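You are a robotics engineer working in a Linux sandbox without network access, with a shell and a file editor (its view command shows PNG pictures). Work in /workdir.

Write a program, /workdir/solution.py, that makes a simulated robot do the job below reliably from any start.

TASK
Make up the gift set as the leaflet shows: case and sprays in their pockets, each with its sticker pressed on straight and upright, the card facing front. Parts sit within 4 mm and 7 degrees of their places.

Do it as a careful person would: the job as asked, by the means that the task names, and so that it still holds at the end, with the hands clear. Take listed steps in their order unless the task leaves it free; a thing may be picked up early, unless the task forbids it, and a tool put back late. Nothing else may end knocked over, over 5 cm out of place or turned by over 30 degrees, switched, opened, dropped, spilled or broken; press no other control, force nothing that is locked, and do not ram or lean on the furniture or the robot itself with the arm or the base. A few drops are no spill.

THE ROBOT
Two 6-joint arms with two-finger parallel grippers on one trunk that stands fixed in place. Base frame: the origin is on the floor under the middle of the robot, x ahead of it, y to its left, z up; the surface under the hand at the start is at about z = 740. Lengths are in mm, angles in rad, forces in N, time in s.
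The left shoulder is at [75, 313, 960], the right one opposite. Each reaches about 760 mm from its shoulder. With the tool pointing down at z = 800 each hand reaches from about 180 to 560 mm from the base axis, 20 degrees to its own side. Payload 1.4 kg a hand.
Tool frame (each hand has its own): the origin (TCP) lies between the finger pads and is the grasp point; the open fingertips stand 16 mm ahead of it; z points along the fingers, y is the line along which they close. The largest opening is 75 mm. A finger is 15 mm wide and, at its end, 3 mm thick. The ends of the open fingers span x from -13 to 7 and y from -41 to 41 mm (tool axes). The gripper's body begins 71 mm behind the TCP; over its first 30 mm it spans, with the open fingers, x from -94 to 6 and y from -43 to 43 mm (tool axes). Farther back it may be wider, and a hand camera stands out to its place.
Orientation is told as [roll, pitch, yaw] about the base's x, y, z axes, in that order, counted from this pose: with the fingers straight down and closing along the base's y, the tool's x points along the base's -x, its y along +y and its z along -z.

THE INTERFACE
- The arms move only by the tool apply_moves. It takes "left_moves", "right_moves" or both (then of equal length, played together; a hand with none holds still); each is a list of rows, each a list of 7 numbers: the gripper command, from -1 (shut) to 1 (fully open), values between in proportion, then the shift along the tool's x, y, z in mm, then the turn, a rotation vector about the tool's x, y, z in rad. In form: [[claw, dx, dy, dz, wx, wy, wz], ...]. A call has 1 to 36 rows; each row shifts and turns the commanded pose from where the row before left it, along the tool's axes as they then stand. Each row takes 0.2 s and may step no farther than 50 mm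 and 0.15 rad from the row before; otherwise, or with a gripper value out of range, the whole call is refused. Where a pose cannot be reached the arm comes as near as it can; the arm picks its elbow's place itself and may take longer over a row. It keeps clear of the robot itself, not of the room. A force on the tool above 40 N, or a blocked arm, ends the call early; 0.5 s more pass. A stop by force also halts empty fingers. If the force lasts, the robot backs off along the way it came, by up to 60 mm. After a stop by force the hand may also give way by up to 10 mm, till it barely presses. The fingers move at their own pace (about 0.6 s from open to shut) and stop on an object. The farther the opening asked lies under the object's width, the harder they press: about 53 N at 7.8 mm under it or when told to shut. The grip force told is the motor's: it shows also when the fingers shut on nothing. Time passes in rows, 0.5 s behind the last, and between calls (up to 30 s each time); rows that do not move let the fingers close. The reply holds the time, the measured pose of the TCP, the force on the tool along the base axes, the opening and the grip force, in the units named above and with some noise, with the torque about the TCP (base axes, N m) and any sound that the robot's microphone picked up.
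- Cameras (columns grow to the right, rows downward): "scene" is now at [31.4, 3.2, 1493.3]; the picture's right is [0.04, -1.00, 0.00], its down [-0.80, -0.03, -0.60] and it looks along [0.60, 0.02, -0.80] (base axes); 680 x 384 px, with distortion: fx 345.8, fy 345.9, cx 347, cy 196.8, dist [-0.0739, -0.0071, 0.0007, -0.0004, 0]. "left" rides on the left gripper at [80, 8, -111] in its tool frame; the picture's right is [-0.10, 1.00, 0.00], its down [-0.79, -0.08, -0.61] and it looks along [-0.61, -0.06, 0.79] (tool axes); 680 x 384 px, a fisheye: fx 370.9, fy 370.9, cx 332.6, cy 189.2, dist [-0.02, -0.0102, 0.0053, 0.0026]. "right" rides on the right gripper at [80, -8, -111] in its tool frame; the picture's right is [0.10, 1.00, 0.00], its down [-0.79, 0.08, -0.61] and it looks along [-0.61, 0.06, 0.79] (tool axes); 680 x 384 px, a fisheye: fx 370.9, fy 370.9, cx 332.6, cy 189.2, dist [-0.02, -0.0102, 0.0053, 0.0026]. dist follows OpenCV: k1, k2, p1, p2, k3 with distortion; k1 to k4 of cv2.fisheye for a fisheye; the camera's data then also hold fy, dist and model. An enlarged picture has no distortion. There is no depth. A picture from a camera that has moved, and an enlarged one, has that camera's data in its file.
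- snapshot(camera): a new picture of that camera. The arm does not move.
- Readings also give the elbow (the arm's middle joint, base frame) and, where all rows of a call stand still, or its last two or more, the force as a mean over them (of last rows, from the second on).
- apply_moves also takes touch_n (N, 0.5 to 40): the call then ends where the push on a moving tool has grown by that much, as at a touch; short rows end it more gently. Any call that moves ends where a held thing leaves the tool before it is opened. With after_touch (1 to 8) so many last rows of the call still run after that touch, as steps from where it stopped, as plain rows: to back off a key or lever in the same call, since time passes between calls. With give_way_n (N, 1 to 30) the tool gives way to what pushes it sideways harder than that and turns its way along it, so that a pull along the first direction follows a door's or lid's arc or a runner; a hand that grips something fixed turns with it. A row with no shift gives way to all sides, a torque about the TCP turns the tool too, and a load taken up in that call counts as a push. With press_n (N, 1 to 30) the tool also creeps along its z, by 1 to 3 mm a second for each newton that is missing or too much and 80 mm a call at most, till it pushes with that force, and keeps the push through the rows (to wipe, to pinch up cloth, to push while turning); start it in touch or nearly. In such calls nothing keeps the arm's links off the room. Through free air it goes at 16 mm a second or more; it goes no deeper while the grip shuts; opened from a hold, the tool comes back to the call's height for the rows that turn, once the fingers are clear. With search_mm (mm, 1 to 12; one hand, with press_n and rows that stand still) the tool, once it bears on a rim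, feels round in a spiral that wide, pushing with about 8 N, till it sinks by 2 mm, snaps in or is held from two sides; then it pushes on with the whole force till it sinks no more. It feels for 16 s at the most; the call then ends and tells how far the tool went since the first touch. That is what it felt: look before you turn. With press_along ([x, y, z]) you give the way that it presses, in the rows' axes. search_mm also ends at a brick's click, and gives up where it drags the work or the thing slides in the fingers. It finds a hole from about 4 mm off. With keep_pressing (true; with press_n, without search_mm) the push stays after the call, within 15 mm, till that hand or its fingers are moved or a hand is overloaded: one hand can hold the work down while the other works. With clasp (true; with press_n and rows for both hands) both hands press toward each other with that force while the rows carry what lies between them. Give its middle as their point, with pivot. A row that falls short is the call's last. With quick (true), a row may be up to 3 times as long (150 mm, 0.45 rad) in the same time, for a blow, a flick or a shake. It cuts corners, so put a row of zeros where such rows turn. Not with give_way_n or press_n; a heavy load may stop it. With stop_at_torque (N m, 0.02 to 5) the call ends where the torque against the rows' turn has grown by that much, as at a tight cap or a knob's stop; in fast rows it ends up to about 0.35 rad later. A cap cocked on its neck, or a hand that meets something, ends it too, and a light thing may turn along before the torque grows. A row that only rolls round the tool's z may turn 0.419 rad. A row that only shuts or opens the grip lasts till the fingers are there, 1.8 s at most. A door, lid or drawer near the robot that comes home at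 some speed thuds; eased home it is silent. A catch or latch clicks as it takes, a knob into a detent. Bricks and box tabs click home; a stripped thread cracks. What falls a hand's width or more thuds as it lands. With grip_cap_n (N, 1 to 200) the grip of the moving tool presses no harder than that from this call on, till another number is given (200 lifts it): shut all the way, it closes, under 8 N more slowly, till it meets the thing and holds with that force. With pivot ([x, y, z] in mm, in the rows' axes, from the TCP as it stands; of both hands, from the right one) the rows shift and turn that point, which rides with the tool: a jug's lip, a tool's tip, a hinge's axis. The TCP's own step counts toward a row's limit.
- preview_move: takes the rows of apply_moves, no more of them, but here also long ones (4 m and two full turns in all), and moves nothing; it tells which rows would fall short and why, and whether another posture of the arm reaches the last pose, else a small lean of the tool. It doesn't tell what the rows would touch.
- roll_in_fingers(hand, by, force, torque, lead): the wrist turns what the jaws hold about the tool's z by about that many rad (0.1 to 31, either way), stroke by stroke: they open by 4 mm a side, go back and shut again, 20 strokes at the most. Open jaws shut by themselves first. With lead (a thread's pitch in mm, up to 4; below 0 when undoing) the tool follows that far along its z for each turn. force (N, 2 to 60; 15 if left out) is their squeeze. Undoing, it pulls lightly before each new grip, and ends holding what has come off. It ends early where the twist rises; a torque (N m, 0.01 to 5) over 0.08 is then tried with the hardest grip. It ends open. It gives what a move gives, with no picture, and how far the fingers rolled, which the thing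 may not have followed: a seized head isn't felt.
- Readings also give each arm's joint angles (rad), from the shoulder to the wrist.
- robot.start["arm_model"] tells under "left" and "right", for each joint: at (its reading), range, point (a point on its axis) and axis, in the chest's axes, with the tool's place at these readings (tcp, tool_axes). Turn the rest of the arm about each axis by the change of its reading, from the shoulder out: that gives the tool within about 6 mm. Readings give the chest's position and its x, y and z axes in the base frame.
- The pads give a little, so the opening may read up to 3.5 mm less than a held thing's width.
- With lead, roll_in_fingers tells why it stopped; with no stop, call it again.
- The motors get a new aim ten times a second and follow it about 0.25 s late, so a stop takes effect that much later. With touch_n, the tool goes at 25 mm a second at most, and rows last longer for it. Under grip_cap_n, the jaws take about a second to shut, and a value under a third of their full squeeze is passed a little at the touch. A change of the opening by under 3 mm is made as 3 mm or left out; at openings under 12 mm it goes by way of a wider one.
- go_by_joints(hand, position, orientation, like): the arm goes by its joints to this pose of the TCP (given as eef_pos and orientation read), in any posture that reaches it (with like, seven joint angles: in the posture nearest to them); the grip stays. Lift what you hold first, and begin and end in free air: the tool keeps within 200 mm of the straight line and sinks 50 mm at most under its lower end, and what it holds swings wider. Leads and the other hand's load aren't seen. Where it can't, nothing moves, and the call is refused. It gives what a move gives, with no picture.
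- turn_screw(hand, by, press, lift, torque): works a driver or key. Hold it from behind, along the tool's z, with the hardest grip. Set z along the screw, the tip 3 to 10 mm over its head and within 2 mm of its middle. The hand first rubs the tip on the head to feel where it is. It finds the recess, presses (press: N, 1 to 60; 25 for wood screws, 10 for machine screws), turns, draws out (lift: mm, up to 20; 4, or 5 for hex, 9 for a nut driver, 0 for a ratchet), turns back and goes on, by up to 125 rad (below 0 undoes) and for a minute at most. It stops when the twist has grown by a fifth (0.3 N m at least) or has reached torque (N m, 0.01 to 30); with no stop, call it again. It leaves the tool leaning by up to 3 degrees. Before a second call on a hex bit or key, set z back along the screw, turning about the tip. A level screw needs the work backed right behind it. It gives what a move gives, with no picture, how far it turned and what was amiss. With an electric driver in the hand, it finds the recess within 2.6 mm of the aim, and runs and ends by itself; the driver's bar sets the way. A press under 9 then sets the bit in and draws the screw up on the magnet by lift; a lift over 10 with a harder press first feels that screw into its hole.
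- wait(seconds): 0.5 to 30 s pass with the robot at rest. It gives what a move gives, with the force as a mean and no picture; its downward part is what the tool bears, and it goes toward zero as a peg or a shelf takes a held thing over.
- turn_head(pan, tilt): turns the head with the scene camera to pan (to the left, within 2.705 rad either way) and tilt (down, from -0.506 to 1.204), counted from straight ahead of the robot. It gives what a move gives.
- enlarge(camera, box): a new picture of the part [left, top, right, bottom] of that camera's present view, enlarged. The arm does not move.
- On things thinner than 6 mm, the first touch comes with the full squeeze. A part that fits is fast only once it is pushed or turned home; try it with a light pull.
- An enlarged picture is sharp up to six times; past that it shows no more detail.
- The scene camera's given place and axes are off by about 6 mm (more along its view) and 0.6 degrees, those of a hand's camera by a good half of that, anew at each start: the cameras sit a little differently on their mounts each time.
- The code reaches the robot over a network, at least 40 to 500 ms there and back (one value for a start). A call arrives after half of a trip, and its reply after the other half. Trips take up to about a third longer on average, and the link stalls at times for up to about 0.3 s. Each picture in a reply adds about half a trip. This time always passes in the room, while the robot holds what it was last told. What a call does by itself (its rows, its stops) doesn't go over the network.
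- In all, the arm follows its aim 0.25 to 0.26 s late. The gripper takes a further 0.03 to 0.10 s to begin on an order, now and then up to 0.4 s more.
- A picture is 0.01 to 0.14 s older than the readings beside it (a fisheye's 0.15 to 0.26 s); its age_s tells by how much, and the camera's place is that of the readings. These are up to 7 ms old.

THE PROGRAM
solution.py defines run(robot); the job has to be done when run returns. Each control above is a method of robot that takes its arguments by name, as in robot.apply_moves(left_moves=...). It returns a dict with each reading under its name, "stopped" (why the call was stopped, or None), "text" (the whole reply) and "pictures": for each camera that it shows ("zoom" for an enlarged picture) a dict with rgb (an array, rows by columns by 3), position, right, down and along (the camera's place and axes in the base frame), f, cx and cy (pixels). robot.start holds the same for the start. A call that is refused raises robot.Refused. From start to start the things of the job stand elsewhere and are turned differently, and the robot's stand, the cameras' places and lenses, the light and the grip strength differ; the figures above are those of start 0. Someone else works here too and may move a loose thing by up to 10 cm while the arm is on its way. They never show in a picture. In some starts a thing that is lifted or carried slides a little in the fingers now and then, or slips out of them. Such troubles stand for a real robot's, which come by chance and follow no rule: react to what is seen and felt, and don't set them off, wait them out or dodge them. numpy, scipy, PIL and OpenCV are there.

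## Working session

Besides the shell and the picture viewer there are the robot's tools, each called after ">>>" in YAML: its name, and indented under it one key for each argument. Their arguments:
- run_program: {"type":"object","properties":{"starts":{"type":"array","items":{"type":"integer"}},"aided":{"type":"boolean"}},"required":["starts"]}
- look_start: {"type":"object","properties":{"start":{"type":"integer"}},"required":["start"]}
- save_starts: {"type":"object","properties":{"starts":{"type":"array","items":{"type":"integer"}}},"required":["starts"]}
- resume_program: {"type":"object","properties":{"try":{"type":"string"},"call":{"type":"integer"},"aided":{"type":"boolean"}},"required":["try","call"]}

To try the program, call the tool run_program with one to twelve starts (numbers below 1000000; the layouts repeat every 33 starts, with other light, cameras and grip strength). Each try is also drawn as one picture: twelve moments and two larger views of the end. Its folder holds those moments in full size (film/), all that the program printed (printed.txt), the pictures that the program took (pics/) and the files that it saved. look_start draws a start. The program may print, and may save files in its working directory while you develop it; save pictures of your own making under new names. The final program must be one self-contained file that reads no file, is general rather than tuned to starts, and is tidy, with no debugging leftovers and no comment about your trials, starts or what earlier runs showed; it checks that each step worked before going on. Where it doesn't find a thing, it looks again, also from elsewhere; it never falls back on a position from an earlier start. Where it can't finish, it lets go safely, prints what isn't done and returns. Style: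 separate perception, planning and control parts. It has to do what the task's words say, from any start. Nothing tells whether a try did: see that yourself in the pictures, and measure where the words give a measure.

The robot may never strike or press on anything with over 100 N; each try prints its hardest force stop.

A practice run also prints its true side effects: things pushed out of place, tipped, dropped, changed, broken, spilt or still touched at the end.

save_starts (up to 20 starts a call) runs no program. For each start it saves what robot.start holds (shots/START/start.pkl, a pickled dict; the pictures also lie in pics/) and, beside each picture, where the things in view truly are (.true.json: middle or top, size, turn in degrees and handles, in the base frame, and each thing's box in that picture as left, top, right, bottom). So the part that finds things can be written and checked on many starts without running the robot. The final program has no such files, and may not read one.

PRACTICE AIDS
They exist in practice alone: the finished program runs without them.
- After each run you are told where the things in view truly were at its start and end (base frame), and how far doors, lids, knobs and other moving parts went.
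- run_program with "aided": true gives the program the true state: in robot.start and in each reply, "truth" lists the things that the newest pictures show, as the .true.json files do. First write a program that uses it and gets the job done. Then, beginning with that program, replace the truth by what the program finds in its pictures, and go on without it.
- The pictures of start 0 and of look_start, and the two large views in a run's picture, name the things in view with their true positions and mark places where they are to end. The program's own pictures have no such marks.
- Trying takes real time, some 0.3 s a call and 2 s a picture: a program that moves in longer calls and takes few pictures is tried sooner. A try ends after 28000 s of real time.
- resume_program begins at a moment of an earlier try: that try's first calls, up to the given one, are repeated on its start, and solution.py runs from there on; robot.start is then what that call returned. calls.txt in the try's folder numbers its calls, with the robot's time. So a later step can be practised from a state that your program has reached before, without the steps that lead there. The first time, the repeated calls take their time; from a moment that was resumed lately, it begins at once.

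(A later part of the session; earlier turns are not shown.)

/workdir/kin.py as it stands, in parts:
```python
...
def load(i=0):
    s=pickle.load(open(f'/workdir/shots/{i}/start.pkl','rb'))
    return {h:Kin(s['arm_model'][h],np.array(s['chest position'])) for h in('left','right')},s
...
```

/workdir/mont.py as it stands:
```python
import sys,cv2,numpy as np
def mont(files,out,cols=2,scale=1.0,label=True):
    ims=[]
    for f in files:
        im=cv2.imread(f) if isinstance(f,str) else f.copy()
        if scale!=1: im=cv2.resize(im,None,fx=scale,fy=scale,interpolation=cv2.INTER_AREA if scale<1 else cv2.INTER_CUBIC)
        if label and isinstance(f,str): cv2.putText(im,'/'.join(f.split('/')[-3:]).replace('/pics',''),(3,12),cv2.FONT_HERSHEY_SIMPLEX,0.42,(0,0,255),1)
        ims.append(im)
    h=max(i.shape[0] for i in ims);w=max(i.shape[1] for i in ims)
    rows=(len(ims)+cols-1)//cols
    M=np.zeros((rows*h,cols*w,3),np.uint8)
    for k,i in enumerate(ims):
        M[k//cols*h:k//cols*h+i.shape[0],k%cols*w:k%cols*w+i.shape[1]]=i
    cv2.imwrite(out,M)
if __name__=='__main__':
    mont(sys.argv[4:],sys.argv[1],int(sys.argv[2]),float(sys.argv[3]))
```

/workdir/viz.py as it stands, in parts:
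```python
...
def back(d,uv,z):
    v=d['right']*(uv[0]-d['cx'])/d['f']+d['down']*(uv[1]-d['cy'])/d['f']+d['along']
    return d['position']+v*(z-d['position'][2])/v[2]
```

View /workdir/pics/a.png

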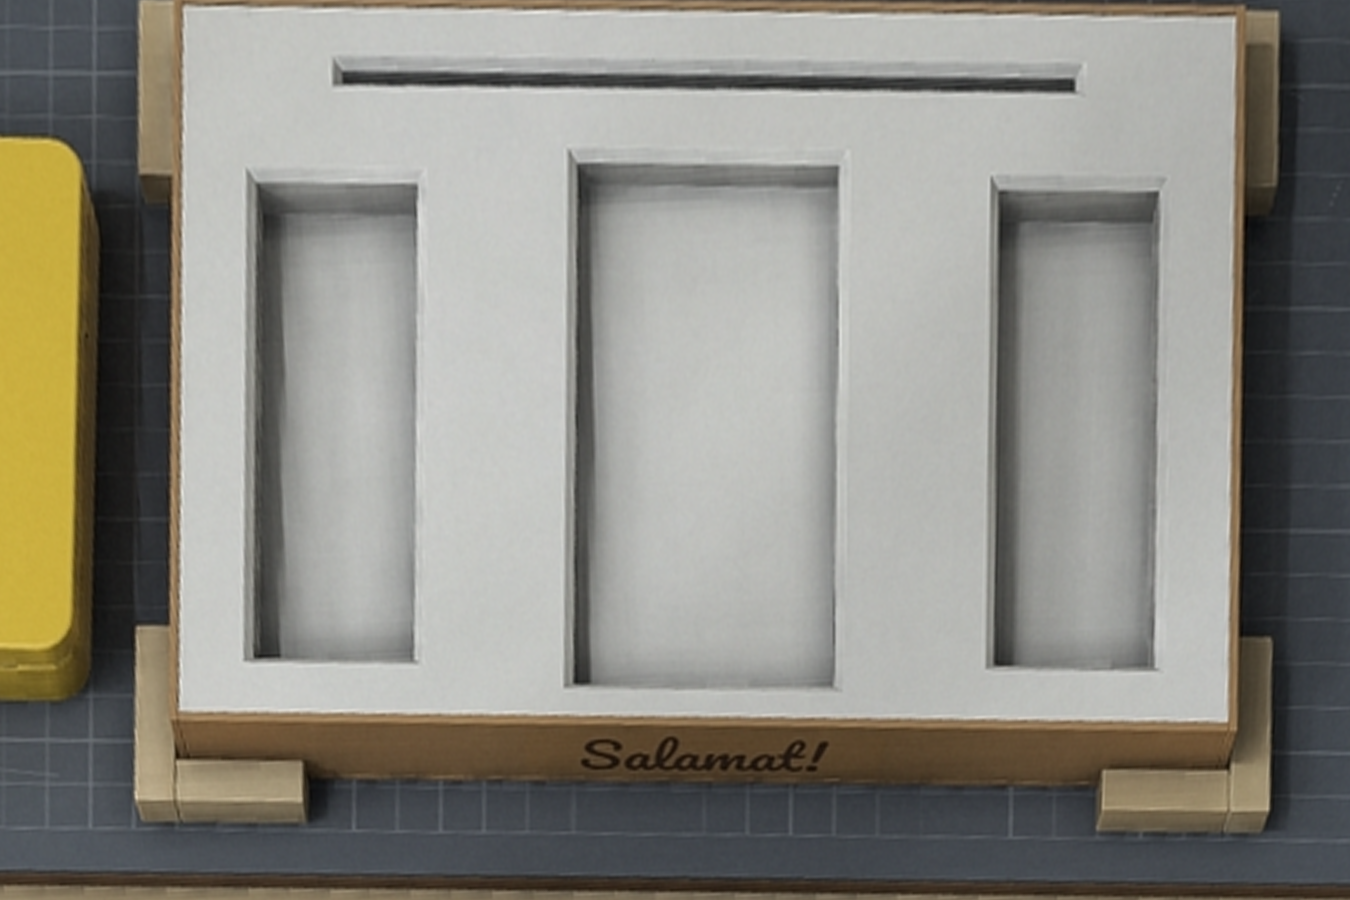

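```bash
cd /workdir; cat > devlib.py <<'E'
import numpy as np,time,pickle,cv2
from scipy.spatial.transform import Rotation as Rot
np.set_printoptions(precision=2,suppress=True,linewidth=160)
DOWN=np.diag([-1.,1,-1])
rad=np.radians
def rv(v): return cv2.Rodrigues(np.asarray(v,float))[0]
def logr(R): return Rot.from_matrix(R).as_rotvec()
def rpy(o): return Rot.from_euler('xyz',o).as_matrix()@DOWN
def unit(v): v=np.array(v,float);return v/np.linalg.norm(v)
def frame(z,y):
    z=unit(z);y=np.array(y,float);y=unit(y-z*(y@z))
    return np.c_[np.cross(y,z),y,z]
class Kin:
    def __init__(s,m,chest):
        s.idx=[0,1,3,4,5,6]
        s.at=np.array(m['at'])[s.idx];s.rng=np.array(m['range'])[s.idx];s.pt=np.array(m['point'])[s.idx]+chest;s.ax=np.array([unit(a) for a in np.array(m['axis'])[s.idx]])
        s.tcp=np.array(m['tcp'])+chest;s.R=Rot.from_matrix(np.array(m['tool_axes']).T).as_matrix()
    def fk(s,q,full=False):
        R=np.eye(3);t=np.zeros(3);P=[];A=[]
        for i in range(6):
            P.append(R@s.pt[i]+t);A.append(R@s.ax[i])
            Ri=rv(s.ax[i]*(q[i]-s.at[i]));t=R@(s.pt[i]-Ri@s.pt[i])+t;R=R@Ri
        p=R@s.tcp+t
        return (p,R@s.R,np.array(P),np.array(A)) if full else (p,R@s.R)
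    def ik(s,p,R,q0,n=60):
        q=np.array(q0,float)
        for _ in range(n):
            pp,RR,P,A=s.fk(q,True)
            e=np.r_[p-pp,200*cv2.Rodrigues(R@RR.T)[0].ravel()]
            if np.linalg.norm(e)<.02:break
            J=np.vstack([np.cross(A,pp-P).T,200*A.T])
            d=np.linalg.solve(J.T@J+25*np.eye(6),J.T@e);d*=min(1,.4/np.abs(d).max())
            q=np.clip(q+d,s.rng[:,0],s.rng[:,1]);q[2]=max(q[2],.3)
        return q,np.linalg.norm(e)
    def solve(s,p,R):
        best=None
        for q0 in ([0,.7,1.7,.7,1.57,0],[.4,1.,1.5,0,1.57,1.5],[.4,1.,1.5,0,1.57,-1.5]):
            q,e=s.ik(np.array(p,float),R,q0,40)
            if best is None or e<best[1]:best=(q,e)
            if e<.1:break
        return best
    def margin(s,q): return min((q-s.rng[:,0]).min(),(s.rng[:,1]-q).min())
def proj(d,P):
    P=np.asarray(P,float);Q=(P-d['position'])@np.c_[d['right'],d['down'],d['along']]
    x=Q[...,:2]/Q[...,2:];m=d.get('model')
    if m=='fisheye':
        r=np.linalg.norm(x,axis=-1,keepdims=True)+1e-9;t=np.arctan(r);k=d['dist']
        x=x/r*t*(1+k[0]*t**2+k[1]*t**4+k[2]*t**6+k[3]*t**8)
    elif m=='radial':
        k=d['dist'];r2=(x**2).sum(-1,keepdims=True);a,b=x[...,:1],x[...,1:]
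        x=x*(1+k[0]*r2+k[1]*r2**2)+np.concatenate([2*k[2]*a*b+k[3]*(r2+2*a*a),k[2]*(r2+2*b*b)+2*k[3]*a*b],-1)
    return x*[d['f'],d.get('fy',d['f'])]+[d['cx'],d['cy']]
LOG=[]
class Arm:
    def __init__(s,robot,h,home=None):
        s.robot=robot;s.h=h;st=robot.start;h0=home or st
        s.k=Kin(h0['arm_model'][h],np.array(h0['chest position']));s.read(st);s.cp,s.cR=s.p,s.R
        s.g=1 if s.gap>70 else -1 if st[h+'_finger_force']>3 else s.gap/37.5-1
        c=h0['pictures'][h];R0=rpy(h0[h+'_orientation']);s.cam0={k:v for k,v in c.items() if k!='rgb'}
        s.camp=R0.T@(c['position']-np.array(h0[h+'_eef_pos']));s.camR=R0.T@np.c_[c['right'],c['down'],c['along']]
    def read(s,r):
        h=s.h;s.p=np.array(r[h+'_eef_pos']);s.R=rpy(r[h+'_orientation']);s.q=np.array(r[h+'_joint angles'])[s.k.idx];s.gap=r[h+'_finger_gap'];s.F=np.array(r[h+'_ft_force']);s.last=r
    def play(s,poses,g=None,quiet=False,**kw):
        if g is not None:s.g=g
        for i in range(0,len(poses),36):
            rows=[]
            for p,R in poses[i:i+36]:
                rows.append([float(v) for v in (s.g,*(s.cR.T@(p-s.cp)),*logr(s.cR.T@R))]);s.cp,s.cR=p,R
            r=s.robot.apply_moves(**{s.h+'_moves':rows},**kw);s.read(r)
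            if r['stopped'] or 'press_n' in kw:
                print('STOP',r['stopped'],'cmd',s.cp,'at',s.p);s.cp,s.cR=s.p,s.R;break
        qc=s.k.ik(s.cp,s.cR,s.q)[0]
        if not quiet: print(s.h,'t',r['time_s'],'p',s.p,'err',s.p-s.cp,'dq',((s.q-qc)*1000).round(),'F',s.F,'gap',s.gap,r[s.h+'_finger_force'],r.get('sound',''))
        LOG.append(('move',s.h,qc,s.q.copy(),s.F))
        return r
    def go(s,p,R=None,g=None,step=25,ang=.1,**kw):
        p=np.array(p,float);R=s.cR if R is None else R;w=logr(s.cR.T@R)
        n=int(max(1,np.ceil(np.linalg.norm(p-s.cp)/step),np.ceil(np.linalg.norm(w)/ang)))
        return s.play([(s.cp+(p-s.cp)*t,s.cR@rv(w*t)) for t in np.arange(1,n+1)/n],g,**kw)
    def by(s,d,**kw): return s.go(s.cp+d,**kw)
    def grip(s,g,n=1,**kw): return s.play([(s.cp,s.cR)]*n,g,**kw)
    def swing(s,p,R,g=None):
        q1,e=s.k.solve(p,R);assert e<1,('unreachable',p,e)
        q0=s.k.ik(s.cp,s.cR,s.q)[0];n=2
        while True:
            P=[s.k.fk(q0+(q1-q0)*t) for t in np.arange(n+1)/n]
            if all(np.linalg.norm(a[0]-b[0])<35 and np.linalg.norm(logr(a[1].T@b[1]))<.13 for a,b in zip(P,P[1:])):break
            n+=1
        return s.play(P[1:],g)
    def settle(s,p,R=None,n=4,tol=.7):
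        p=np.array(p,float);R=s.cR if R is None else R
        for i in range(n):
            if np.linalg.norm(p-s.p)<tol:break
            s.go(s.cp+(p-s.p),R@s.R.T@s.cR,quiet=True)
        print('settled',s.p-p,np.degrees(logr(s.R@R.T)))
    def cam(s):
        C=s.R@s.camR;return dict(s.cam0,position=s.p+s.R@s.camp,right=C[:,0],down=C[:,1],along=C[:,2])
    def view_pose(s,eye,target,up=20):
        a=s.camR@np.array([0,-np.sin(rad(up)),np.cos(rad(up))]);B=frame(a,[0,1,0]);d=unit(np.array(target,float)-eye);best=None
        for t in np.arange(0,6.28,.26):
            R=rv(d*t)@frame(d,[.1,1,.2])@B.T;p=np.array(eye)-R@s.camp;q,e=s.k.solve(p,R)
            if e<.5 and p[2]>800 and (best is None or s.k.margin(q)>best[0]):best=(s.k.margin(q),p,R,q)
        assert best,('no view',eye)
        return best[1:3]
    def zoom(s,P,r,tag=''):
        c=s.cam();uv=proj(c,P);w=c['f']*r/np.linalg.norm(np.array(P)-c['position'])
        return s.box([uv[0]-w,uv[1]-w,uv[0]+w,uv[1]+w],tag)
    def box(s,b,tag=''):
        b=np.clip(b,0,[680,384,680,384])
        r=s.robot.enlarge(camera=s.h,box=[int(v) for v in b]);return keep(r,tag,s)
def keep(r,tag,arm=None):
    z=r['pictures']['zoom'];d=dict(z,tag=tag,truth=r.get('truth'))
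    if arm: d.update(hand=arm.h,p=arm.p,R=arm.R,q=arm.q,gap=arm.gap)
    keep.n+=1;pickle.dump(d,open('z%02d_%s.pkl'%(keep.n,tag),'wb'));return d
keep.n=0
class Head:
    def __init__(s,robot):
        s.robot=robot;robot.turn_head(pan=0,tilt=.95);s.c=robot.snapshot(camera='scene')['pictures']['scene']
    def zoom(s,P,r,tag=''):
        uv=proj(s.c,P);w=s.c['f']*r/np.linalg.norm(np.array(P)-s.c['position'])
        return keep(s.robot.enlarge(camera='scene',box=[int(uv[0]-w*1.77),int(uv[1]-w),int(uv[0]+w*1.77),int(uv[1]+w)]),tag)
E
cat > exp.py <<'E'
def run(robot):
    L=Arm(robot,'left');Rr=Arm(robot,'right');H=Head(robot)
    H.zoom([500,5,772],90,'box')
    # box from the right hand
    for eye in ([400,-120,1020],[380,-60,960],[470,-200,960]):
        Rr.swing(*Rr.view_pose(np.array(eye,float),[500,5,772],22));Rr.zoom([500,5,772],140,'boxR')
    Rr.zoom([490,-78,772],55,'pocketR')
    Rr.swing([330,-300,950],rpy([0,0,0]))
    # stickers
    Rr.swing([480,-260,830],frame([np.cos(.45),0,-np.sin(.45)],[0,0,-1]));Rr.box([160,20,520,380],'stk');Rr.zoom([535,-260,814],40,'stk')
    Rr.go([485,-260,790],frame([np.cos(.3),0,-np.sin(.3)],[0,0,-1]),g=-1);Rr.box([160,20,520,380],'stk')
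    Rr.go([440,-260,860]);Rr.swing([330,-300,950],rpy([0,0,0]),g=1)
    # parts
    L.swing([400,250,900],rpy([0,0,0]))
    L.swing(*L.view_pose(np.array([440,260,980.]),[490,250,765],20));L.zoom([490,260,765],90,'parts');L.zoom([494,172,765],65,'case');L.zoom([499,347,765],60,'pink')
    L.swing([430,260,830],rpy([0,-.3,0]));L.zoom([494,172,765],60,'case');L.zoom([476,260,765],55,'blue')
    # fingers
    L.swing([380,80,930],rpy([0,0,0]),g=0)
    Rr.swing(*Rr.view_pose(np.array([360,-220,980.]),[390,80,980],22));Rr.zoom([390,80,980],110,'fing');Rr.zoom([380,80,935],40,'fing')
    L.go([380,80,930],rpy([0,0,-1.57]));Rr.zoom([390,80,980],110,'fing');Rr.zoom([380,80,935],40,'fing')
    L.grip(-1);Rr.zoom([380,80,935],40,'fing');L.box([230,80,430,280],'own')
    pickle.dump(LOG,open('log.pkl','wb'))
E
cat devlib.py exp.py > solution.py
cat > showz.py <<'E'
import sys,glob,pickle,cv2
from mont import mont
def load(run,sel=None):
    fs=sorted(glob.glob(f'/workdir/runs/{run}*/**/z*.pkl',recursive=True),key=lambda f:int(f.split('/')[-1][1:].split('_')[0]))
    return [(f,pickle.load(open(f,'rb'))) for i,f in enumerate(fs) if sel is None or i+1 in sel]
if __name__=='__main__':
    sel=eval(sys.argv[4]) if len(sys.argv)>4 else None
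    ims=[]
    for f,d in load(sys.argv[1],sel):
        im=d['rgb'][...,::-1].copy();cv2.putText(im,f.split('/')[-1][:-4],(4,22),0,.8,(0,0,255),2);ims.append(im)
    mont(ims,'/workdir/pics/a.png',int(sys.argv[2]),float(sys.argv[3]));print(len(ims))
E
python3 - <<'E'
exec(open('/workdir/devlib.py').read())
class R: start=pickle.load(open('/workdir/shots/0/start.pkl','rb'))
L=Arm(R,'left');Rr=Arm(R,'right')
for a,e,t,u in ((Rr,[400,-120,1020],[500,5,772],22),(Rr,[380,-60,960],[500,5,772],22),(Rr,[470,-200,960],[500,5,772],22),(L,[440,260,980.],[490,250,765],20),(Rr,[360,-220,980.],[390,80,980],22)):
    p,R_=a.view_pose(np.array(e,float),t,u);print(p,R_[:,2],a.k.solve(p,R_))
print(Rr.k.solve([485,-260,790],frame([np.cos(.3),0,-np.sin(.3)],[0,0,-1])))
print(L.camp,L.camR,Rr.camp,Rr.camR)
E
```

```text
[416.67 -26.68 920.68] [ 0.48  0.19 -0.86] (array([ 0.83,  0.35,  1.79,  0.51,  1.8 , -1.19]), np.float64(0.0003488800117152297))
[483.54 -50.98 870.27] [ 0.29  0.42 -0.86] (array([0.36, 0.63, 1.56, 0.5 , 1.27, 0.99]), np.float64(1.536884450475077e-05))
[468.   -73.84 905.85] [ 0.19  0.53 -0.83] (array([ 0.45,  0.44,  1.64,  0.61,  1.17, -1.18]), np.float64(0.0003433447237427337))
[458.88 212.37 853.8 ] [ 0.28  0.25 -0.92] (array([ 0.46,  0.54,  1.76,  0.69,  1.93, -1.24]), np.float64(0.00017698098686933213))
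[ 344.27  -89.17 1018.57] [ 0.26  0.94 -0.22] (array([ 0.3 , -0.36,  2.53, -0.2 ,  0.6 , -0.9 ]), np.float64(0.003948466555091415))
(array([ 0.31,  0.95,  2.54, -1.54,  1.86, -1.48]), np.float64(20.192888244181173))
[  79.8     8.32 -110.07] [[-0.1  -0.79 -0.61]
 [ 1.   -0.08 -0.06]
 [-0.   -0.61  0.79]] [  80.79   -7.41 -110.77] [[ 0.1  -0.79 -0.61]
 [ 1.    0.08  0.06]
 [ 0.   -0.61  0.79]]
```

```bash
cd /workdir; sed -i 's/Rr.go(\[485,-260,790\],frame(\[np.cos(.3),0,-np.sin(.3)\]/Rr.go([480,-260,790],frame([np.cos(.45),0,-np.sin(.45)]/; s/Rr.swing(\[480,-260,830\]/Rr.swing([440,-260,880],frame([np.cos(.45),0,-np.sin(.45)],[0,0,-1]));Rr.go([475,-260,830]/' exp.py; cat devlib.py exp.py > solution.py
```

```text
(no output)
```

>>> run_program:
  starts: [0]
  aided: true

```text
start 0: the program crashed; ended at 42 s after 24 calls; force stops 0; side effects: none; picture: runs/004_start0/film.png
truly, at the start (base frame, mm): yellow mask case middle [494.0, 172.0, 759.0], turned 89.0 degrees; pink pocket spray middle [499.0, 347.0, 765.0], turned -95.0 degrees; blue pocket spray middle [476.0, 260.0, 765.0], turned 73.0 degrees; navy sticker middle [556.0, -260.0, 814.0], turned -90.0 degrees; green sticker middle [543.0, -320.0, 814.0], turned -90.0 degrees; orange sticker middle [543.0, -200.0, 814.0], turned -90.0 degrees; yellow greeting card middle [627.0, 290.0, 811.0], turned -90.0 degrees; pen pot middle [-15.0, 630.0, 799.0], turned 180.0 degrees; sticker peel block middle [572.0, -260.0, 781.0], turned -90.0 degrees
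truly, at the end (base frame, mm): yellow mask case middle [494.0, 172.0, 759.0], turned 89.0 degrees; pink pocket spray middle [499.0, 347.0, 765.0], turned -95.0 degrees; blue pocket spray middle [476.0, 260.0, 765.0], turned 73.0 degrees; navy sticker middle [556.0, -260.0, 814.0], turned -90.0 degrees; green sticker middle [543.0, -320.0, 814.0], turned -90.0 degrees; orange sticker middle [543.0, -200.0, 814.0], turned -90.0 degrees; yellow greeting card middle [627.0, 290.0, 811.0], turned -90.0 degrees; gift box middle [500.0, 5.0, 760.0], turned -90.0 degrees; gift set board middle [545.0, 5.0, 753.0], turned -90.0 degrees; sticker peel block middle [572.0, -260.0, 781.0], turned -90.0 degrees; gift set leaflet middle [815.0, 2.0, 873.0], turned -89.0 degrees
right t 6.1 p [415.9 -27.  920. ] err [-0.77 -0.32 -0.68] dq [-2. -1. -1.  4. -9.  8.] F [1.9 2.2 1.2] gap 74.9 0.1 
right t 12.0 p [479.1 -50.4 872. ] err [-4.44  0.58  1.73] dq [  8. -16.  16.   0.  11.  -6.] F [-5.8 -2.   1. ] gap 74.9 0.0 
right t 17.7 p [471.4 -76.3 901.1] err [ 3.4  -2.46 -4.75] dq [-4. 15. -5. -6. 10. 10.] F [5.8 2.2 0. ] gap 74.9 0.1 
right t 21.7 p [ 333.2 -299.1  949. ] err [ 3.2  0.9 -1. ] dq [ 2. 10. -9. -5. -4. -7.] F [-1.1  0.9 -0.4] gap 74.9 0.2 
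right t 25.8 p [ 441.8 -260.2  883.1] err [ 1.8 -0.2  3.1] dq [ -3. -17.  -9.  25.  -6.   7.] F [ 1.3 -0.7  3.9] gap 74.9 0.1 
right t 26.9 p [ 471.6 -259.8  828.4] err [-3.4  0.2 -1.6] dq [ 6. -1.  7.  5.  9. 10.] F [-3.   0.5  3.8] gap 74.9 0.1 
right t 28.8 p [ 477.7 -259.6  789.7] err [-2.3  0.4 -0.3] dq [ 4. -4.  7.  5.  4.  6.] F [-1.9  0.7  3.2] gap 0.0 36.5 
right t 30.3 p [ 441.3 -259.9  859.4] err [ 1.3  0.1 -0.6] dq [ -2.  16.  -2. -21.  -1. -10.] F [ 3.4  0.2 -5.3] gap 0.0 37.1 
right t 34.4 p [ 326.2 -301.   942.7] err [-3.8 -1.  -7.3] dq [  3.   5.  26. -14.   7. -10.] F [ 2.5 -0.7 -2.2] gap 74.9 0.1 
left t 37.2 p [395.9 251.5 898.7] err [-4.1  1.5 -1.3] dq [ -4.  -8.  17.  -2.  -4. -10.] F [-7.1  2.  -1. ] gap 74.9 0.1 
left t 41.5 p [460.7 211.5 857.7] err [ 1.82 -0.87  3.9 ] dq [ -3. -10.  -4.   2. -13.   4.] F [-1.1  0.7  2.8] gap 74.9 0.1 
Traceback (most recent call last):
  File "solution.py", line 136, in run
    L.swing(*L.view_pose(np.array([440,260,980.]),[490,250,765],20));L.zoom([490,260,765],90,'parts');L.zoom([494,172,765],65,'case');L.zoom([499,347,765],60,'pink')
                                                                                                                                      ~~~~~~^^^^^^^^^^^^^^^^^^^^^^^^^
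  File "solution.py", line 107, in zoom
    return s.box([uv[0]-w,uv[1]-w,uv[0]+w,uv[1]+w],tag)
           ~~~~~^^^^^^^^^^^^^^^^^^^^^^^^^^^^^^^^^^^^^^^
  File "solution.py", line 110, in box
    r=s.robot.enlarge(camera=s.h,box=[int(v) for v in b]);return keep(r,tag,s)
Refused: the box must be [left, top, right, bottom]
```

```bash
cd /workdir; ls runs/004_start0; python3 showz.py 004 3 0.66
```

```text
calls.txt
film
film.png
pics
printed.txt
solution.py
z01_box.pkl
z02_boxR.pkl
z03_boxR.pkl
z04_boxR.pkl
z05_pocketR.pkl
z06_stk.pkl
z07_stk.pkl
z08_stk.pkl
z09_parts.pkl
z10_case.pkl
10
```

View /workdir/pics/a.png

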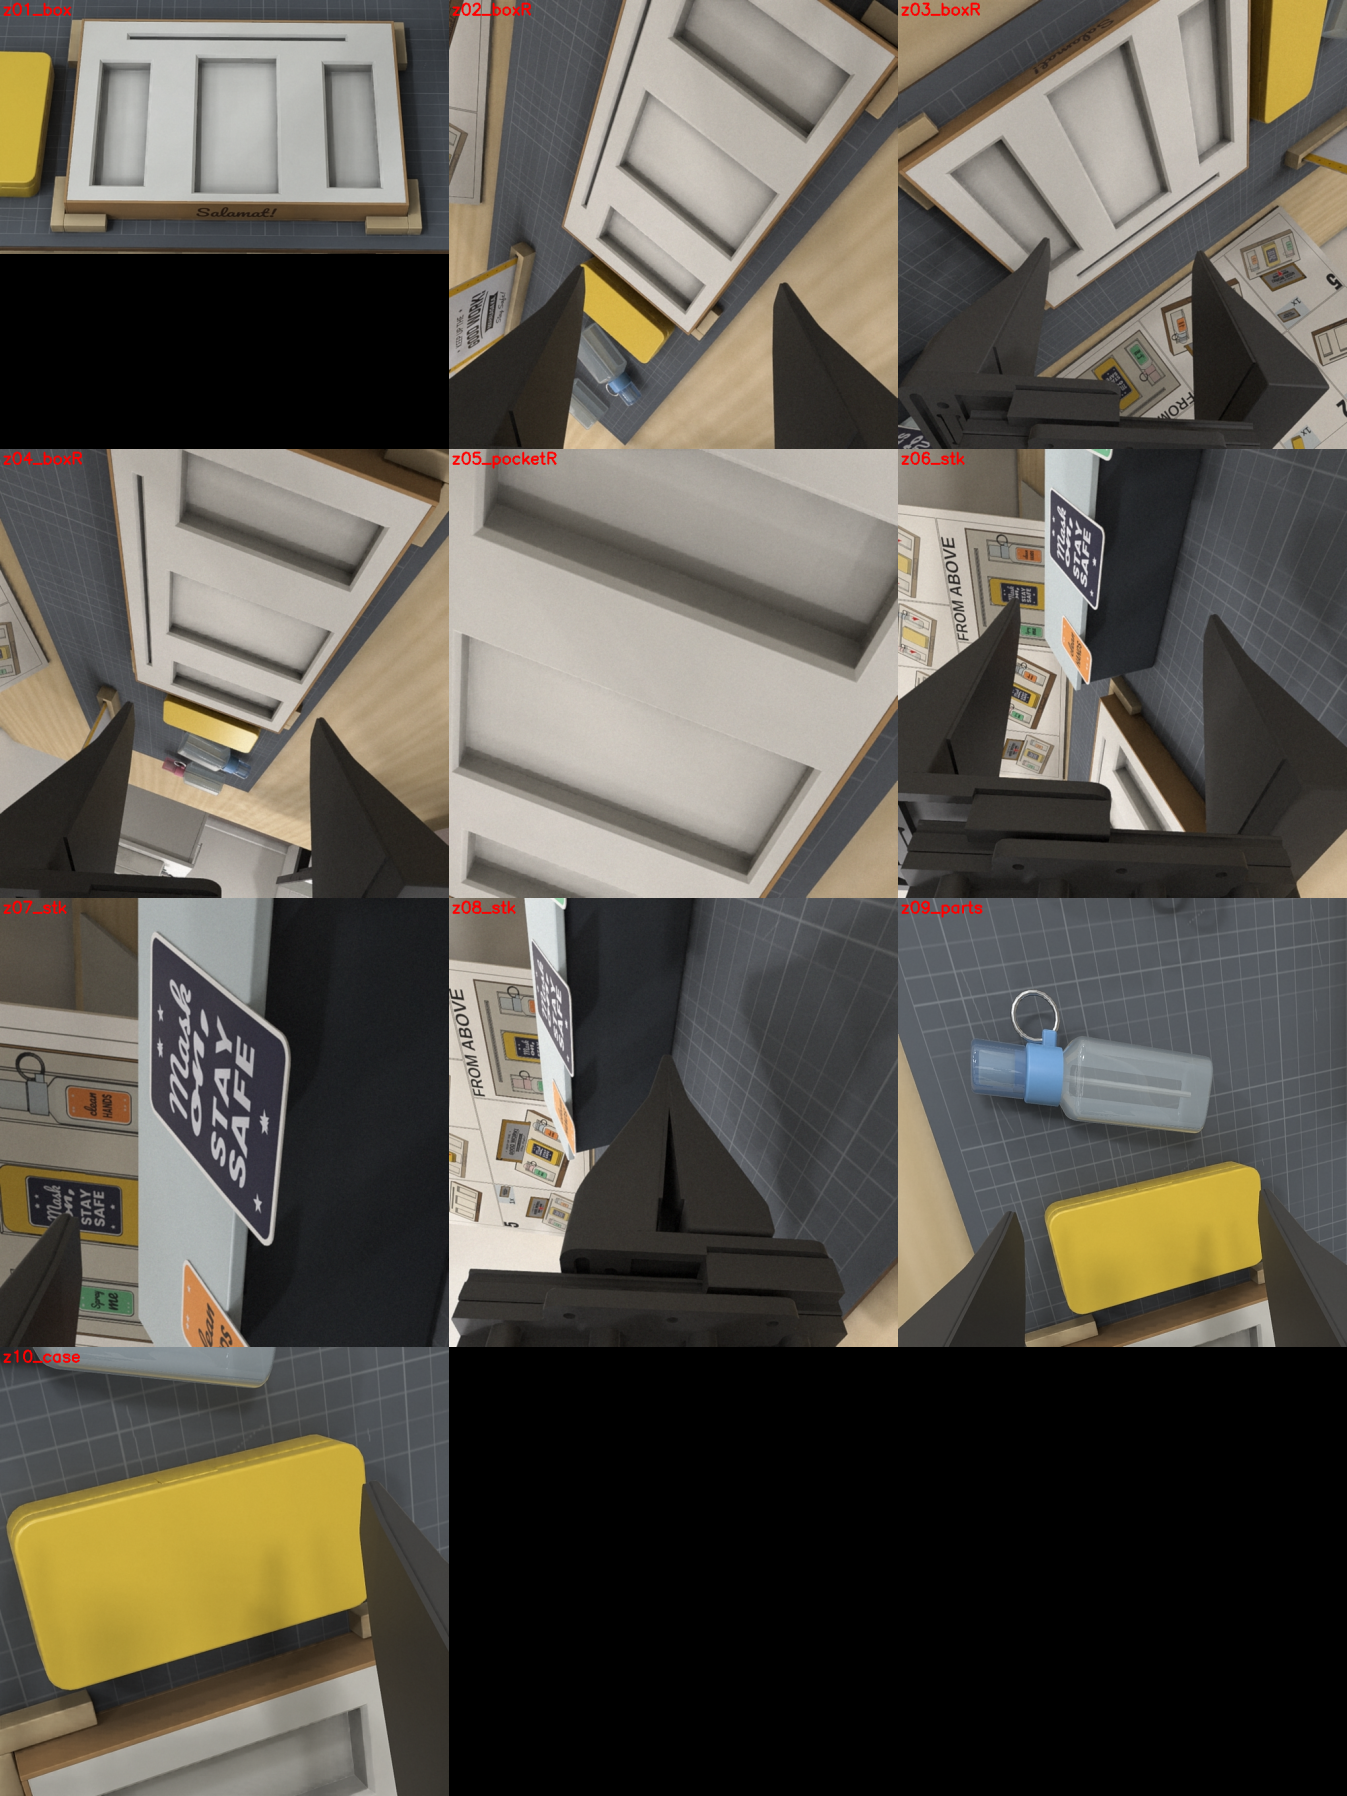

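```bash
cd /workdir; python3 - <<'E'
import pickle,numpy as np
for i in (0,):
    s=pickle.load(open(f'shots/{i}/start.pkl','rb'))
    for c in s['pictures'].values():
        c.pop('rgb')
        for k in c:
            if isinstance(c[k],np.ndarray): c[k]=c[k].tolist()
    s.pop('text')
    open('home0.py','w').write('HOME='+repr(s)+'\n')
E
cat > exp.py <<'E'
def run(robot):
    print(robot.start.keys())
    import os;print(os.getcwd(),os.listdir('.'))
    L=Arm(robot,'left',HOME);Rr=Arm(robot,'right',HOME)
    L.swing([440,270,880],rpy([0,-.3,0]))
    L.swing([430,270,830],rpy([0,-.3,0]));L.zoom([494,172,765],60,'case');L.zoom([476,260,765],55,'blue');L.zoom([499,347,765],60,'pink')
    # fingers
    L.swing([380,80,930],rpy([0,0,0]),g=0)
    Rr.swing(*Rr.view_pose(np.array([360,-220,980.]),[390,80,980],15));Rr.zoom([390,80,980],110,'fing');Rr.zoom([380,80,935],40,'fing')
    L.go([380,80,930],rpy([0,0,-1.0]));L.go([380,80,930],rpy([0,0,-1.4]));Rr.zoom([390,80,980],110,'fing');Rr.zoom([380,80,935],40,'fing')
    L.grip(-1);Rr.zoom([380,80,935],40,'fing');L.box([230,80,430,280],'own')
    pickle.dump(LOG,open('log.pkl','wb'))
E
cat devlib.py home0.py exp.py > solution.py
```

```text
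(no output)
```

>>> resume_program:
  try: "004_start0"
  call: 22
  aided: true

```text
start 0: the program ran to its end; ended at 60 s after 16 calls; force stops 0; side effects: none; picture: runs/005_start0/film.png
truly, at the start (base frame, mm): yellow mask case middle [494.0, 172.0, 759.0], turned 89.0 degrees; pink pocket spray middle [499.0, 347.0, 765.0], turned -95.0 degrees; blue pocket spray middle [476.0, 260.0, 765.0], turned 73.0 degrees; navy sticker middle [556.0, -260.0, 814.0], turned -90.0 degrees; green sticker middle [543.0, -320.0, 814.0], turned -90.0 degrees; orange sticker middle [543.0, -200.0, 814.0], turned -90.0 degrees; yellow greeting card middle [627.0, 290.0, 811.0], turned -90.0 degrees; pen pot middle [-15.0, 630.0, 799.0], turned 180.0 degrees; sticker peel block middle [572.0, -260.0, 781.0], turned -90.0 degrees
truly, at the end (base frame, mm): yellow mask case middle [494.0, 172.0, 759.0], turned 89.0 degrees; pink pocket spray middle [499.0, 347.0, 765.0], turned -95.0 degrees; blue pocket spray middle [476.0, 260.0, 765.0], turned 73.0 degrees; navy sticker middle [556.0, -260.0, 814.0], turned -90.0 degrees; green sticker middle [543.0, -320.0, 814.0], turned -90.0 degrees; orange sticker middle [543.0, -200.0, 814.0], turned -90.0 degrees; yellow greeting card middle [627.0, 290.0, 811.0], turned -90.0 degrees; gift box middle [500.0, 5.0, 760.0], turned -90.0 degrees; gift set board middle [545.0, 5.0, 753.0], turned -90.0 degrees; sticker peel block middle [572.0, -260.0, 781.0], turned -90.0 degrees; gift set leaflet middle [815.0, 2.0, 873.0], turned -89.0 degrees
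dict_keys(['stopped', 'text', 'time_s', 'left_eef_pos', 'left_orientation', 'left_ft_force', 'left_ft_torque', 'left_finger_gap', 'left_finger_force', 'left_joint angles', 'left_elbow', 'right_eef_pos', 'right_orientation', 'right_ft_force', 'right_ft_torque', 'right_finger_gap', 'right_finger_force', 'right_joint angles', 'right_elbow', 'chest position', 'chest axes', 'head pan, tilt', '1.92 times; it has an f, cx and cy of its own', 'truth', 'pictures', 'arm_model'])
/workdir/runs/005_start0 ['.link', 'solution.py', 'printed.txt', 'pics']
left t 45.1 p [440.1 270.8 872.9] err [ 0.1  0.8 -7.1] dq [ 13.  23.  -4.  -4.  28. -14.] F [ 4.1  0.3 -1.2] gap 74.9 0.1 
left t 46.1 p [433.  271.5 834.9] err [3.  1.5 4.9] dq [ 10.  -2. -17.  16.  28. -16.] F [ 0.5 -0.4  3.5] gap 74.9 0.1 
left t 48.6 p [376.6  80.9 926.5] err [-3.39  0.9  -3.5 ] dq [ 9. -5. 19. -6. 14. -6.] F [-7.   5.1 -3.2] gap 38.0 0.0 
right t 54.1 p [ 369.9  -89.  1018.3] err [ 8.19 -3.01  8.46] dq [-12.   6. -35.  15.   9.  15.] F [1.8 0.9 1.7] gap 74.9 0.2 
left t 57.2 p [378.8  82.5 924.7] err [-1.2  2.5 -5.3] dq [ 2. 14.  4.  5. 14.  4.] F [-4.4  3.7 -1.7] gap 38.0 0.1 
left t 58.5 p [379.6  82.3 921.4] err [-0.4  2.3 -8.6] dq [ 2. 24.  3.  3. 14.  2.] F [ 7.2 -4.9  2.1] gap 38.0 0.1 
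left t 59.8 p [379.2  82.1 921.2] err [-0.8  2.1 -8.8] dq [ 4. 25.  3.  3. 16.  2.] F [ 2.6 -1.2  0.3] gap 0.0 41.1
```

```bash
cd /workdir; python3 showz.py 005 3 0.66
```

```text
9
```

View /workdir/pics/a.png

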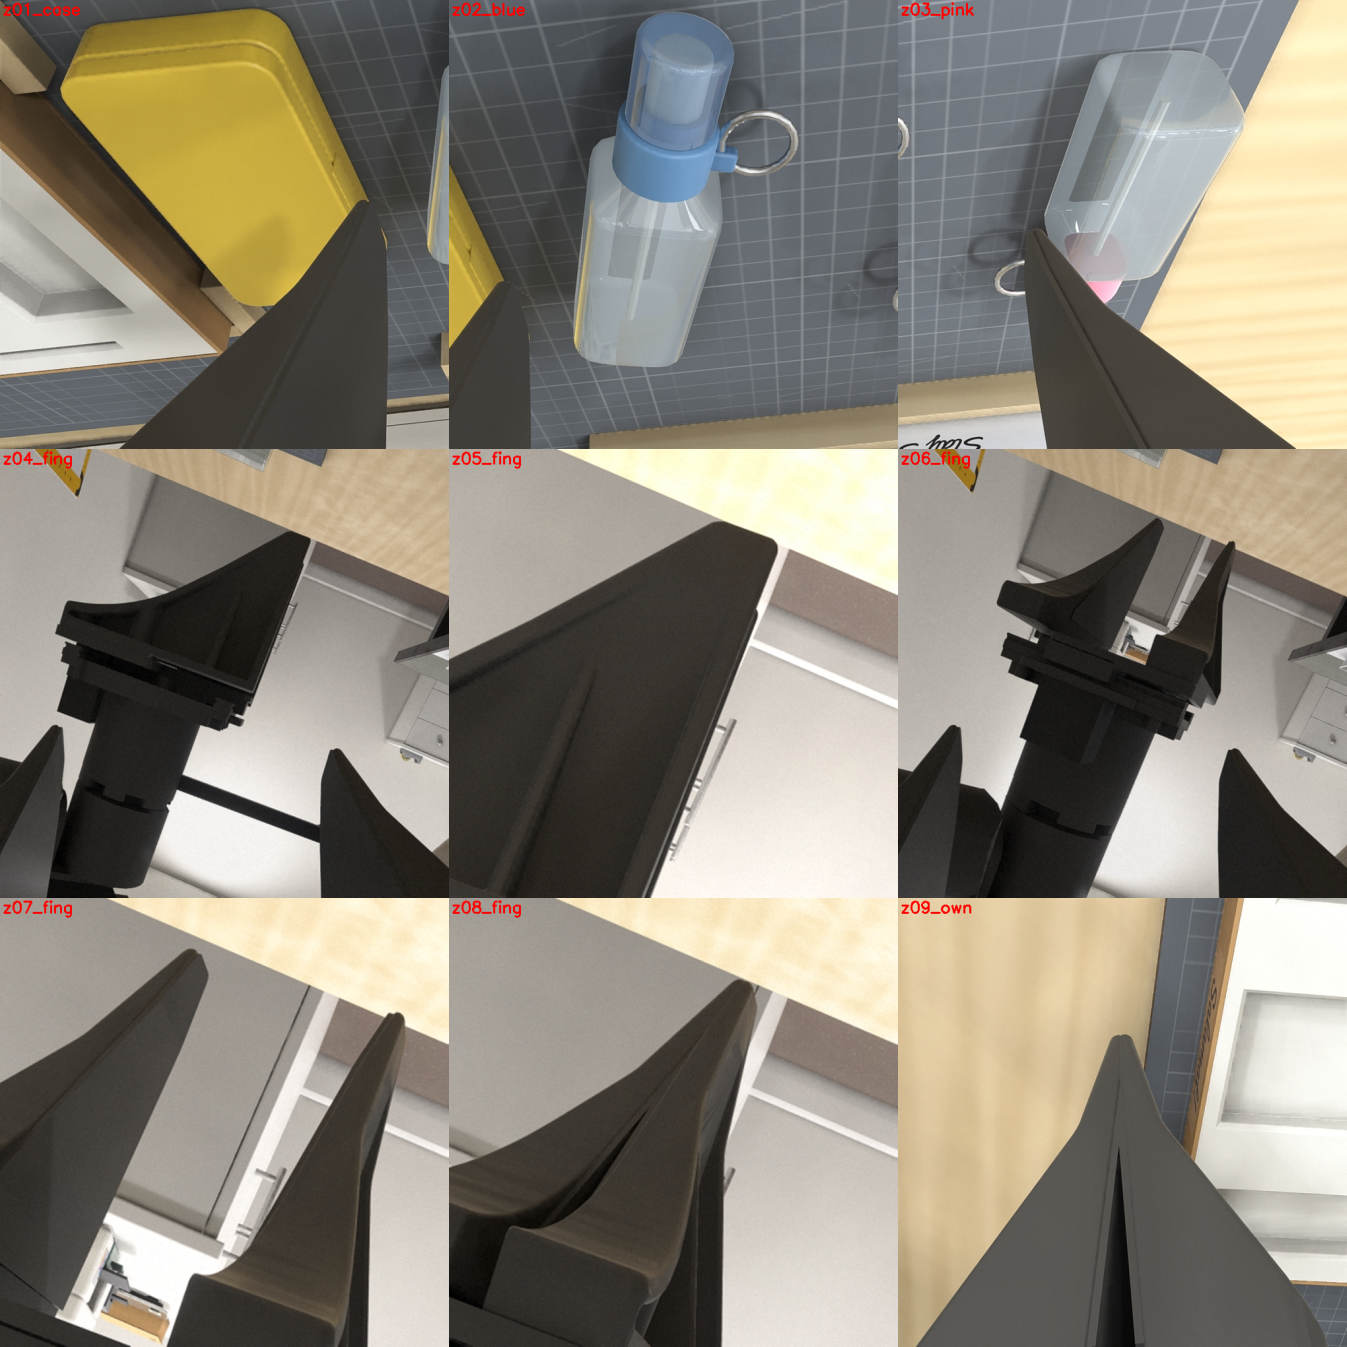

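```bash
cd /workdir
cat > fit0.py <<'E'
import numpy as np,cv2,pickle
from scipy.ndimage import map_coordinates
from scipy.spatial.transform import Rotation as Rot
from showz import load
np.set_printoptions(precision=2,suppress=True,linewidth=160)
def rv(v): return cv2.Rodrigues(np.asarray(v,float))[0]
def logr(R): return Rot.from_matrix(R).as_rotvec()
def axes(d): return Rot.from_matrix(np.c_[d['right'],d['down'],d['along']]).as_matrix()
def pr(d,C,c,P):
    Q=(P-c)@C;return Q[...,:2]/Q[...,2:]*d['f']+[d['cx'],d['cy']]
def rectpts(hx,hy,z,o=(0,0),step=4,m=3):
    P=[];T=[];N=[]
    for n,h,l in (([1,0,0],hx,hy),([-1,0,0],hx,hy),([0,1,0],hy,hx),([0,-1,0],hy,hx)):
        n=np.array(n,float);t=np.cross([0,0,1],n)
        for s in np.linspace(-l+m,l-m,max(2,int(2*l/step))):P.append(n*h+t*s+[*o,z]);T.append(t);N.append(n)
    return np.array(P),np.array(T),np.array(N)
def fit(d,img,P,T,N,C,c,ranges=(60,40,25,12,6,3,3),thr=.01):
    for rg in ranges:
        uv=pr(d,C,c,P);t=pr(d,C,c,P+T*.1)-uv;n=np.c_[t[:,1],-t[:,0]];n/=np.linalg.norm(n,axis=1)[:,None]
        n*=np.sign(((pr(d,C,c,P+N*.1)-uv)*n).sum(1))[:,None]
        s=np.arange(-rg,rg+.1,.5);S=uv[:,None]+s[None,:,None]*n[:,None]
        v=map_coordinates(img,[S[...,1],S[...,0]],order=1,cval=np.nan);g=np.nan_to_num(np.gradient(v,axis=1))*2
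        k=g[:,1:-1].argmax(1)+1;i=np.arange(len(k));a,b,cc=g[i,k-1],g[i,k],g[i,k+1]
        off=s[k]+.5*np.clip(.5*(a-cc)/np.minimum(a-2*b+cc,-1e-9),-1,1);ok=b>thr
        tgt=uv+off[:,None]*n
        for it in range(5):
            r=((pr(d,C,c,P)-tgt)*n).sum(1);J=np.zeros((len(P),6))
            for j in range(6):
                e=np.zeros(6);e[j]=1e-3
                J[:,j]=(((pr(d,rv(e[3:]/200)@C,c+e[:3],P)-tgt)*n).sum(1)-r)/1e-3
            w=ok/(1+(r/(rg/6))**2)
            x=-np.linalg.solve(J.T@(J*w[:,None])+np.eye(6)*(.5 if rg>10 else 1e-3),J.T@(w*r));C=rv(x[3:]/200)@C;c=c+x[:3]
    good=ok&(abs(r)<1.5)
    return C,c,good.sum(),np.sqrt((r[good]**2).mean())
def whiteness(d):
    im=cv2.GaussianBlur(d['rgb'].astype(np.float32),(0,0),.8)
    return -np.log(im[...,2]+20)
def ortho(d,C,c,xr,yr,z,s):
    X,Y=np.meshgrid(np.arange(xr[1],xr[0],-1/s),np.arange(yr[1],yr[0],-1/s),indexing='ij')
    uv=pr(d,C,c,np.stack([X,Y,np.full_like(X,z)],-1)).astype(np.float32)
    return cv2.remap(d['rgb'],uv[...,0],uv[...,1],cv2.INTER_CUBIC)[...,::-1]
if __name__=='__main__':
    from mont import mont
    out=[]
    for f,d in load('004',[1,2,3,4]):
        P,T,N=rectpts(77.5,116.5,772,(500,5));C0=axes(d)
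        C,c,n,rms=fit(d,whiteness(d),P,T,N,C0,d['position'],thr=.08)
        print(f[-14:],n,len(P),rms,'dpos',c-d['position'],'drot',np.degrees(logr(C@C0.T)))
        out.append(ortho(d,C,c,(410,590),(-120,130),772,2.7))
    mont(out,'pics/a.png',2)
E
python3 fit0.py
```

```text
t0/z01_box.pkl 143 192 0.47422275853896734 dpos [-105.7     1.13  -89.69] drot [ 0.08 -8.62  0.64]
0/z02_boxR.pkl 105 192 0.5715699579920183 dpos [-20.42  60.77  33.04] drot [-12.13  -3.49  -1.19]
0/z03_boxR.pkl 89 192 0.6183331508353772 dpos [-22.82  41.44  -3.49] drot [-9.56 -6.21 -1.9 ]
0/z04_boxR.pkl 98 192 0.3149007268642127 dpos [17.03  7.77 44.15] drot [-6.96  0.73  1.85]
```

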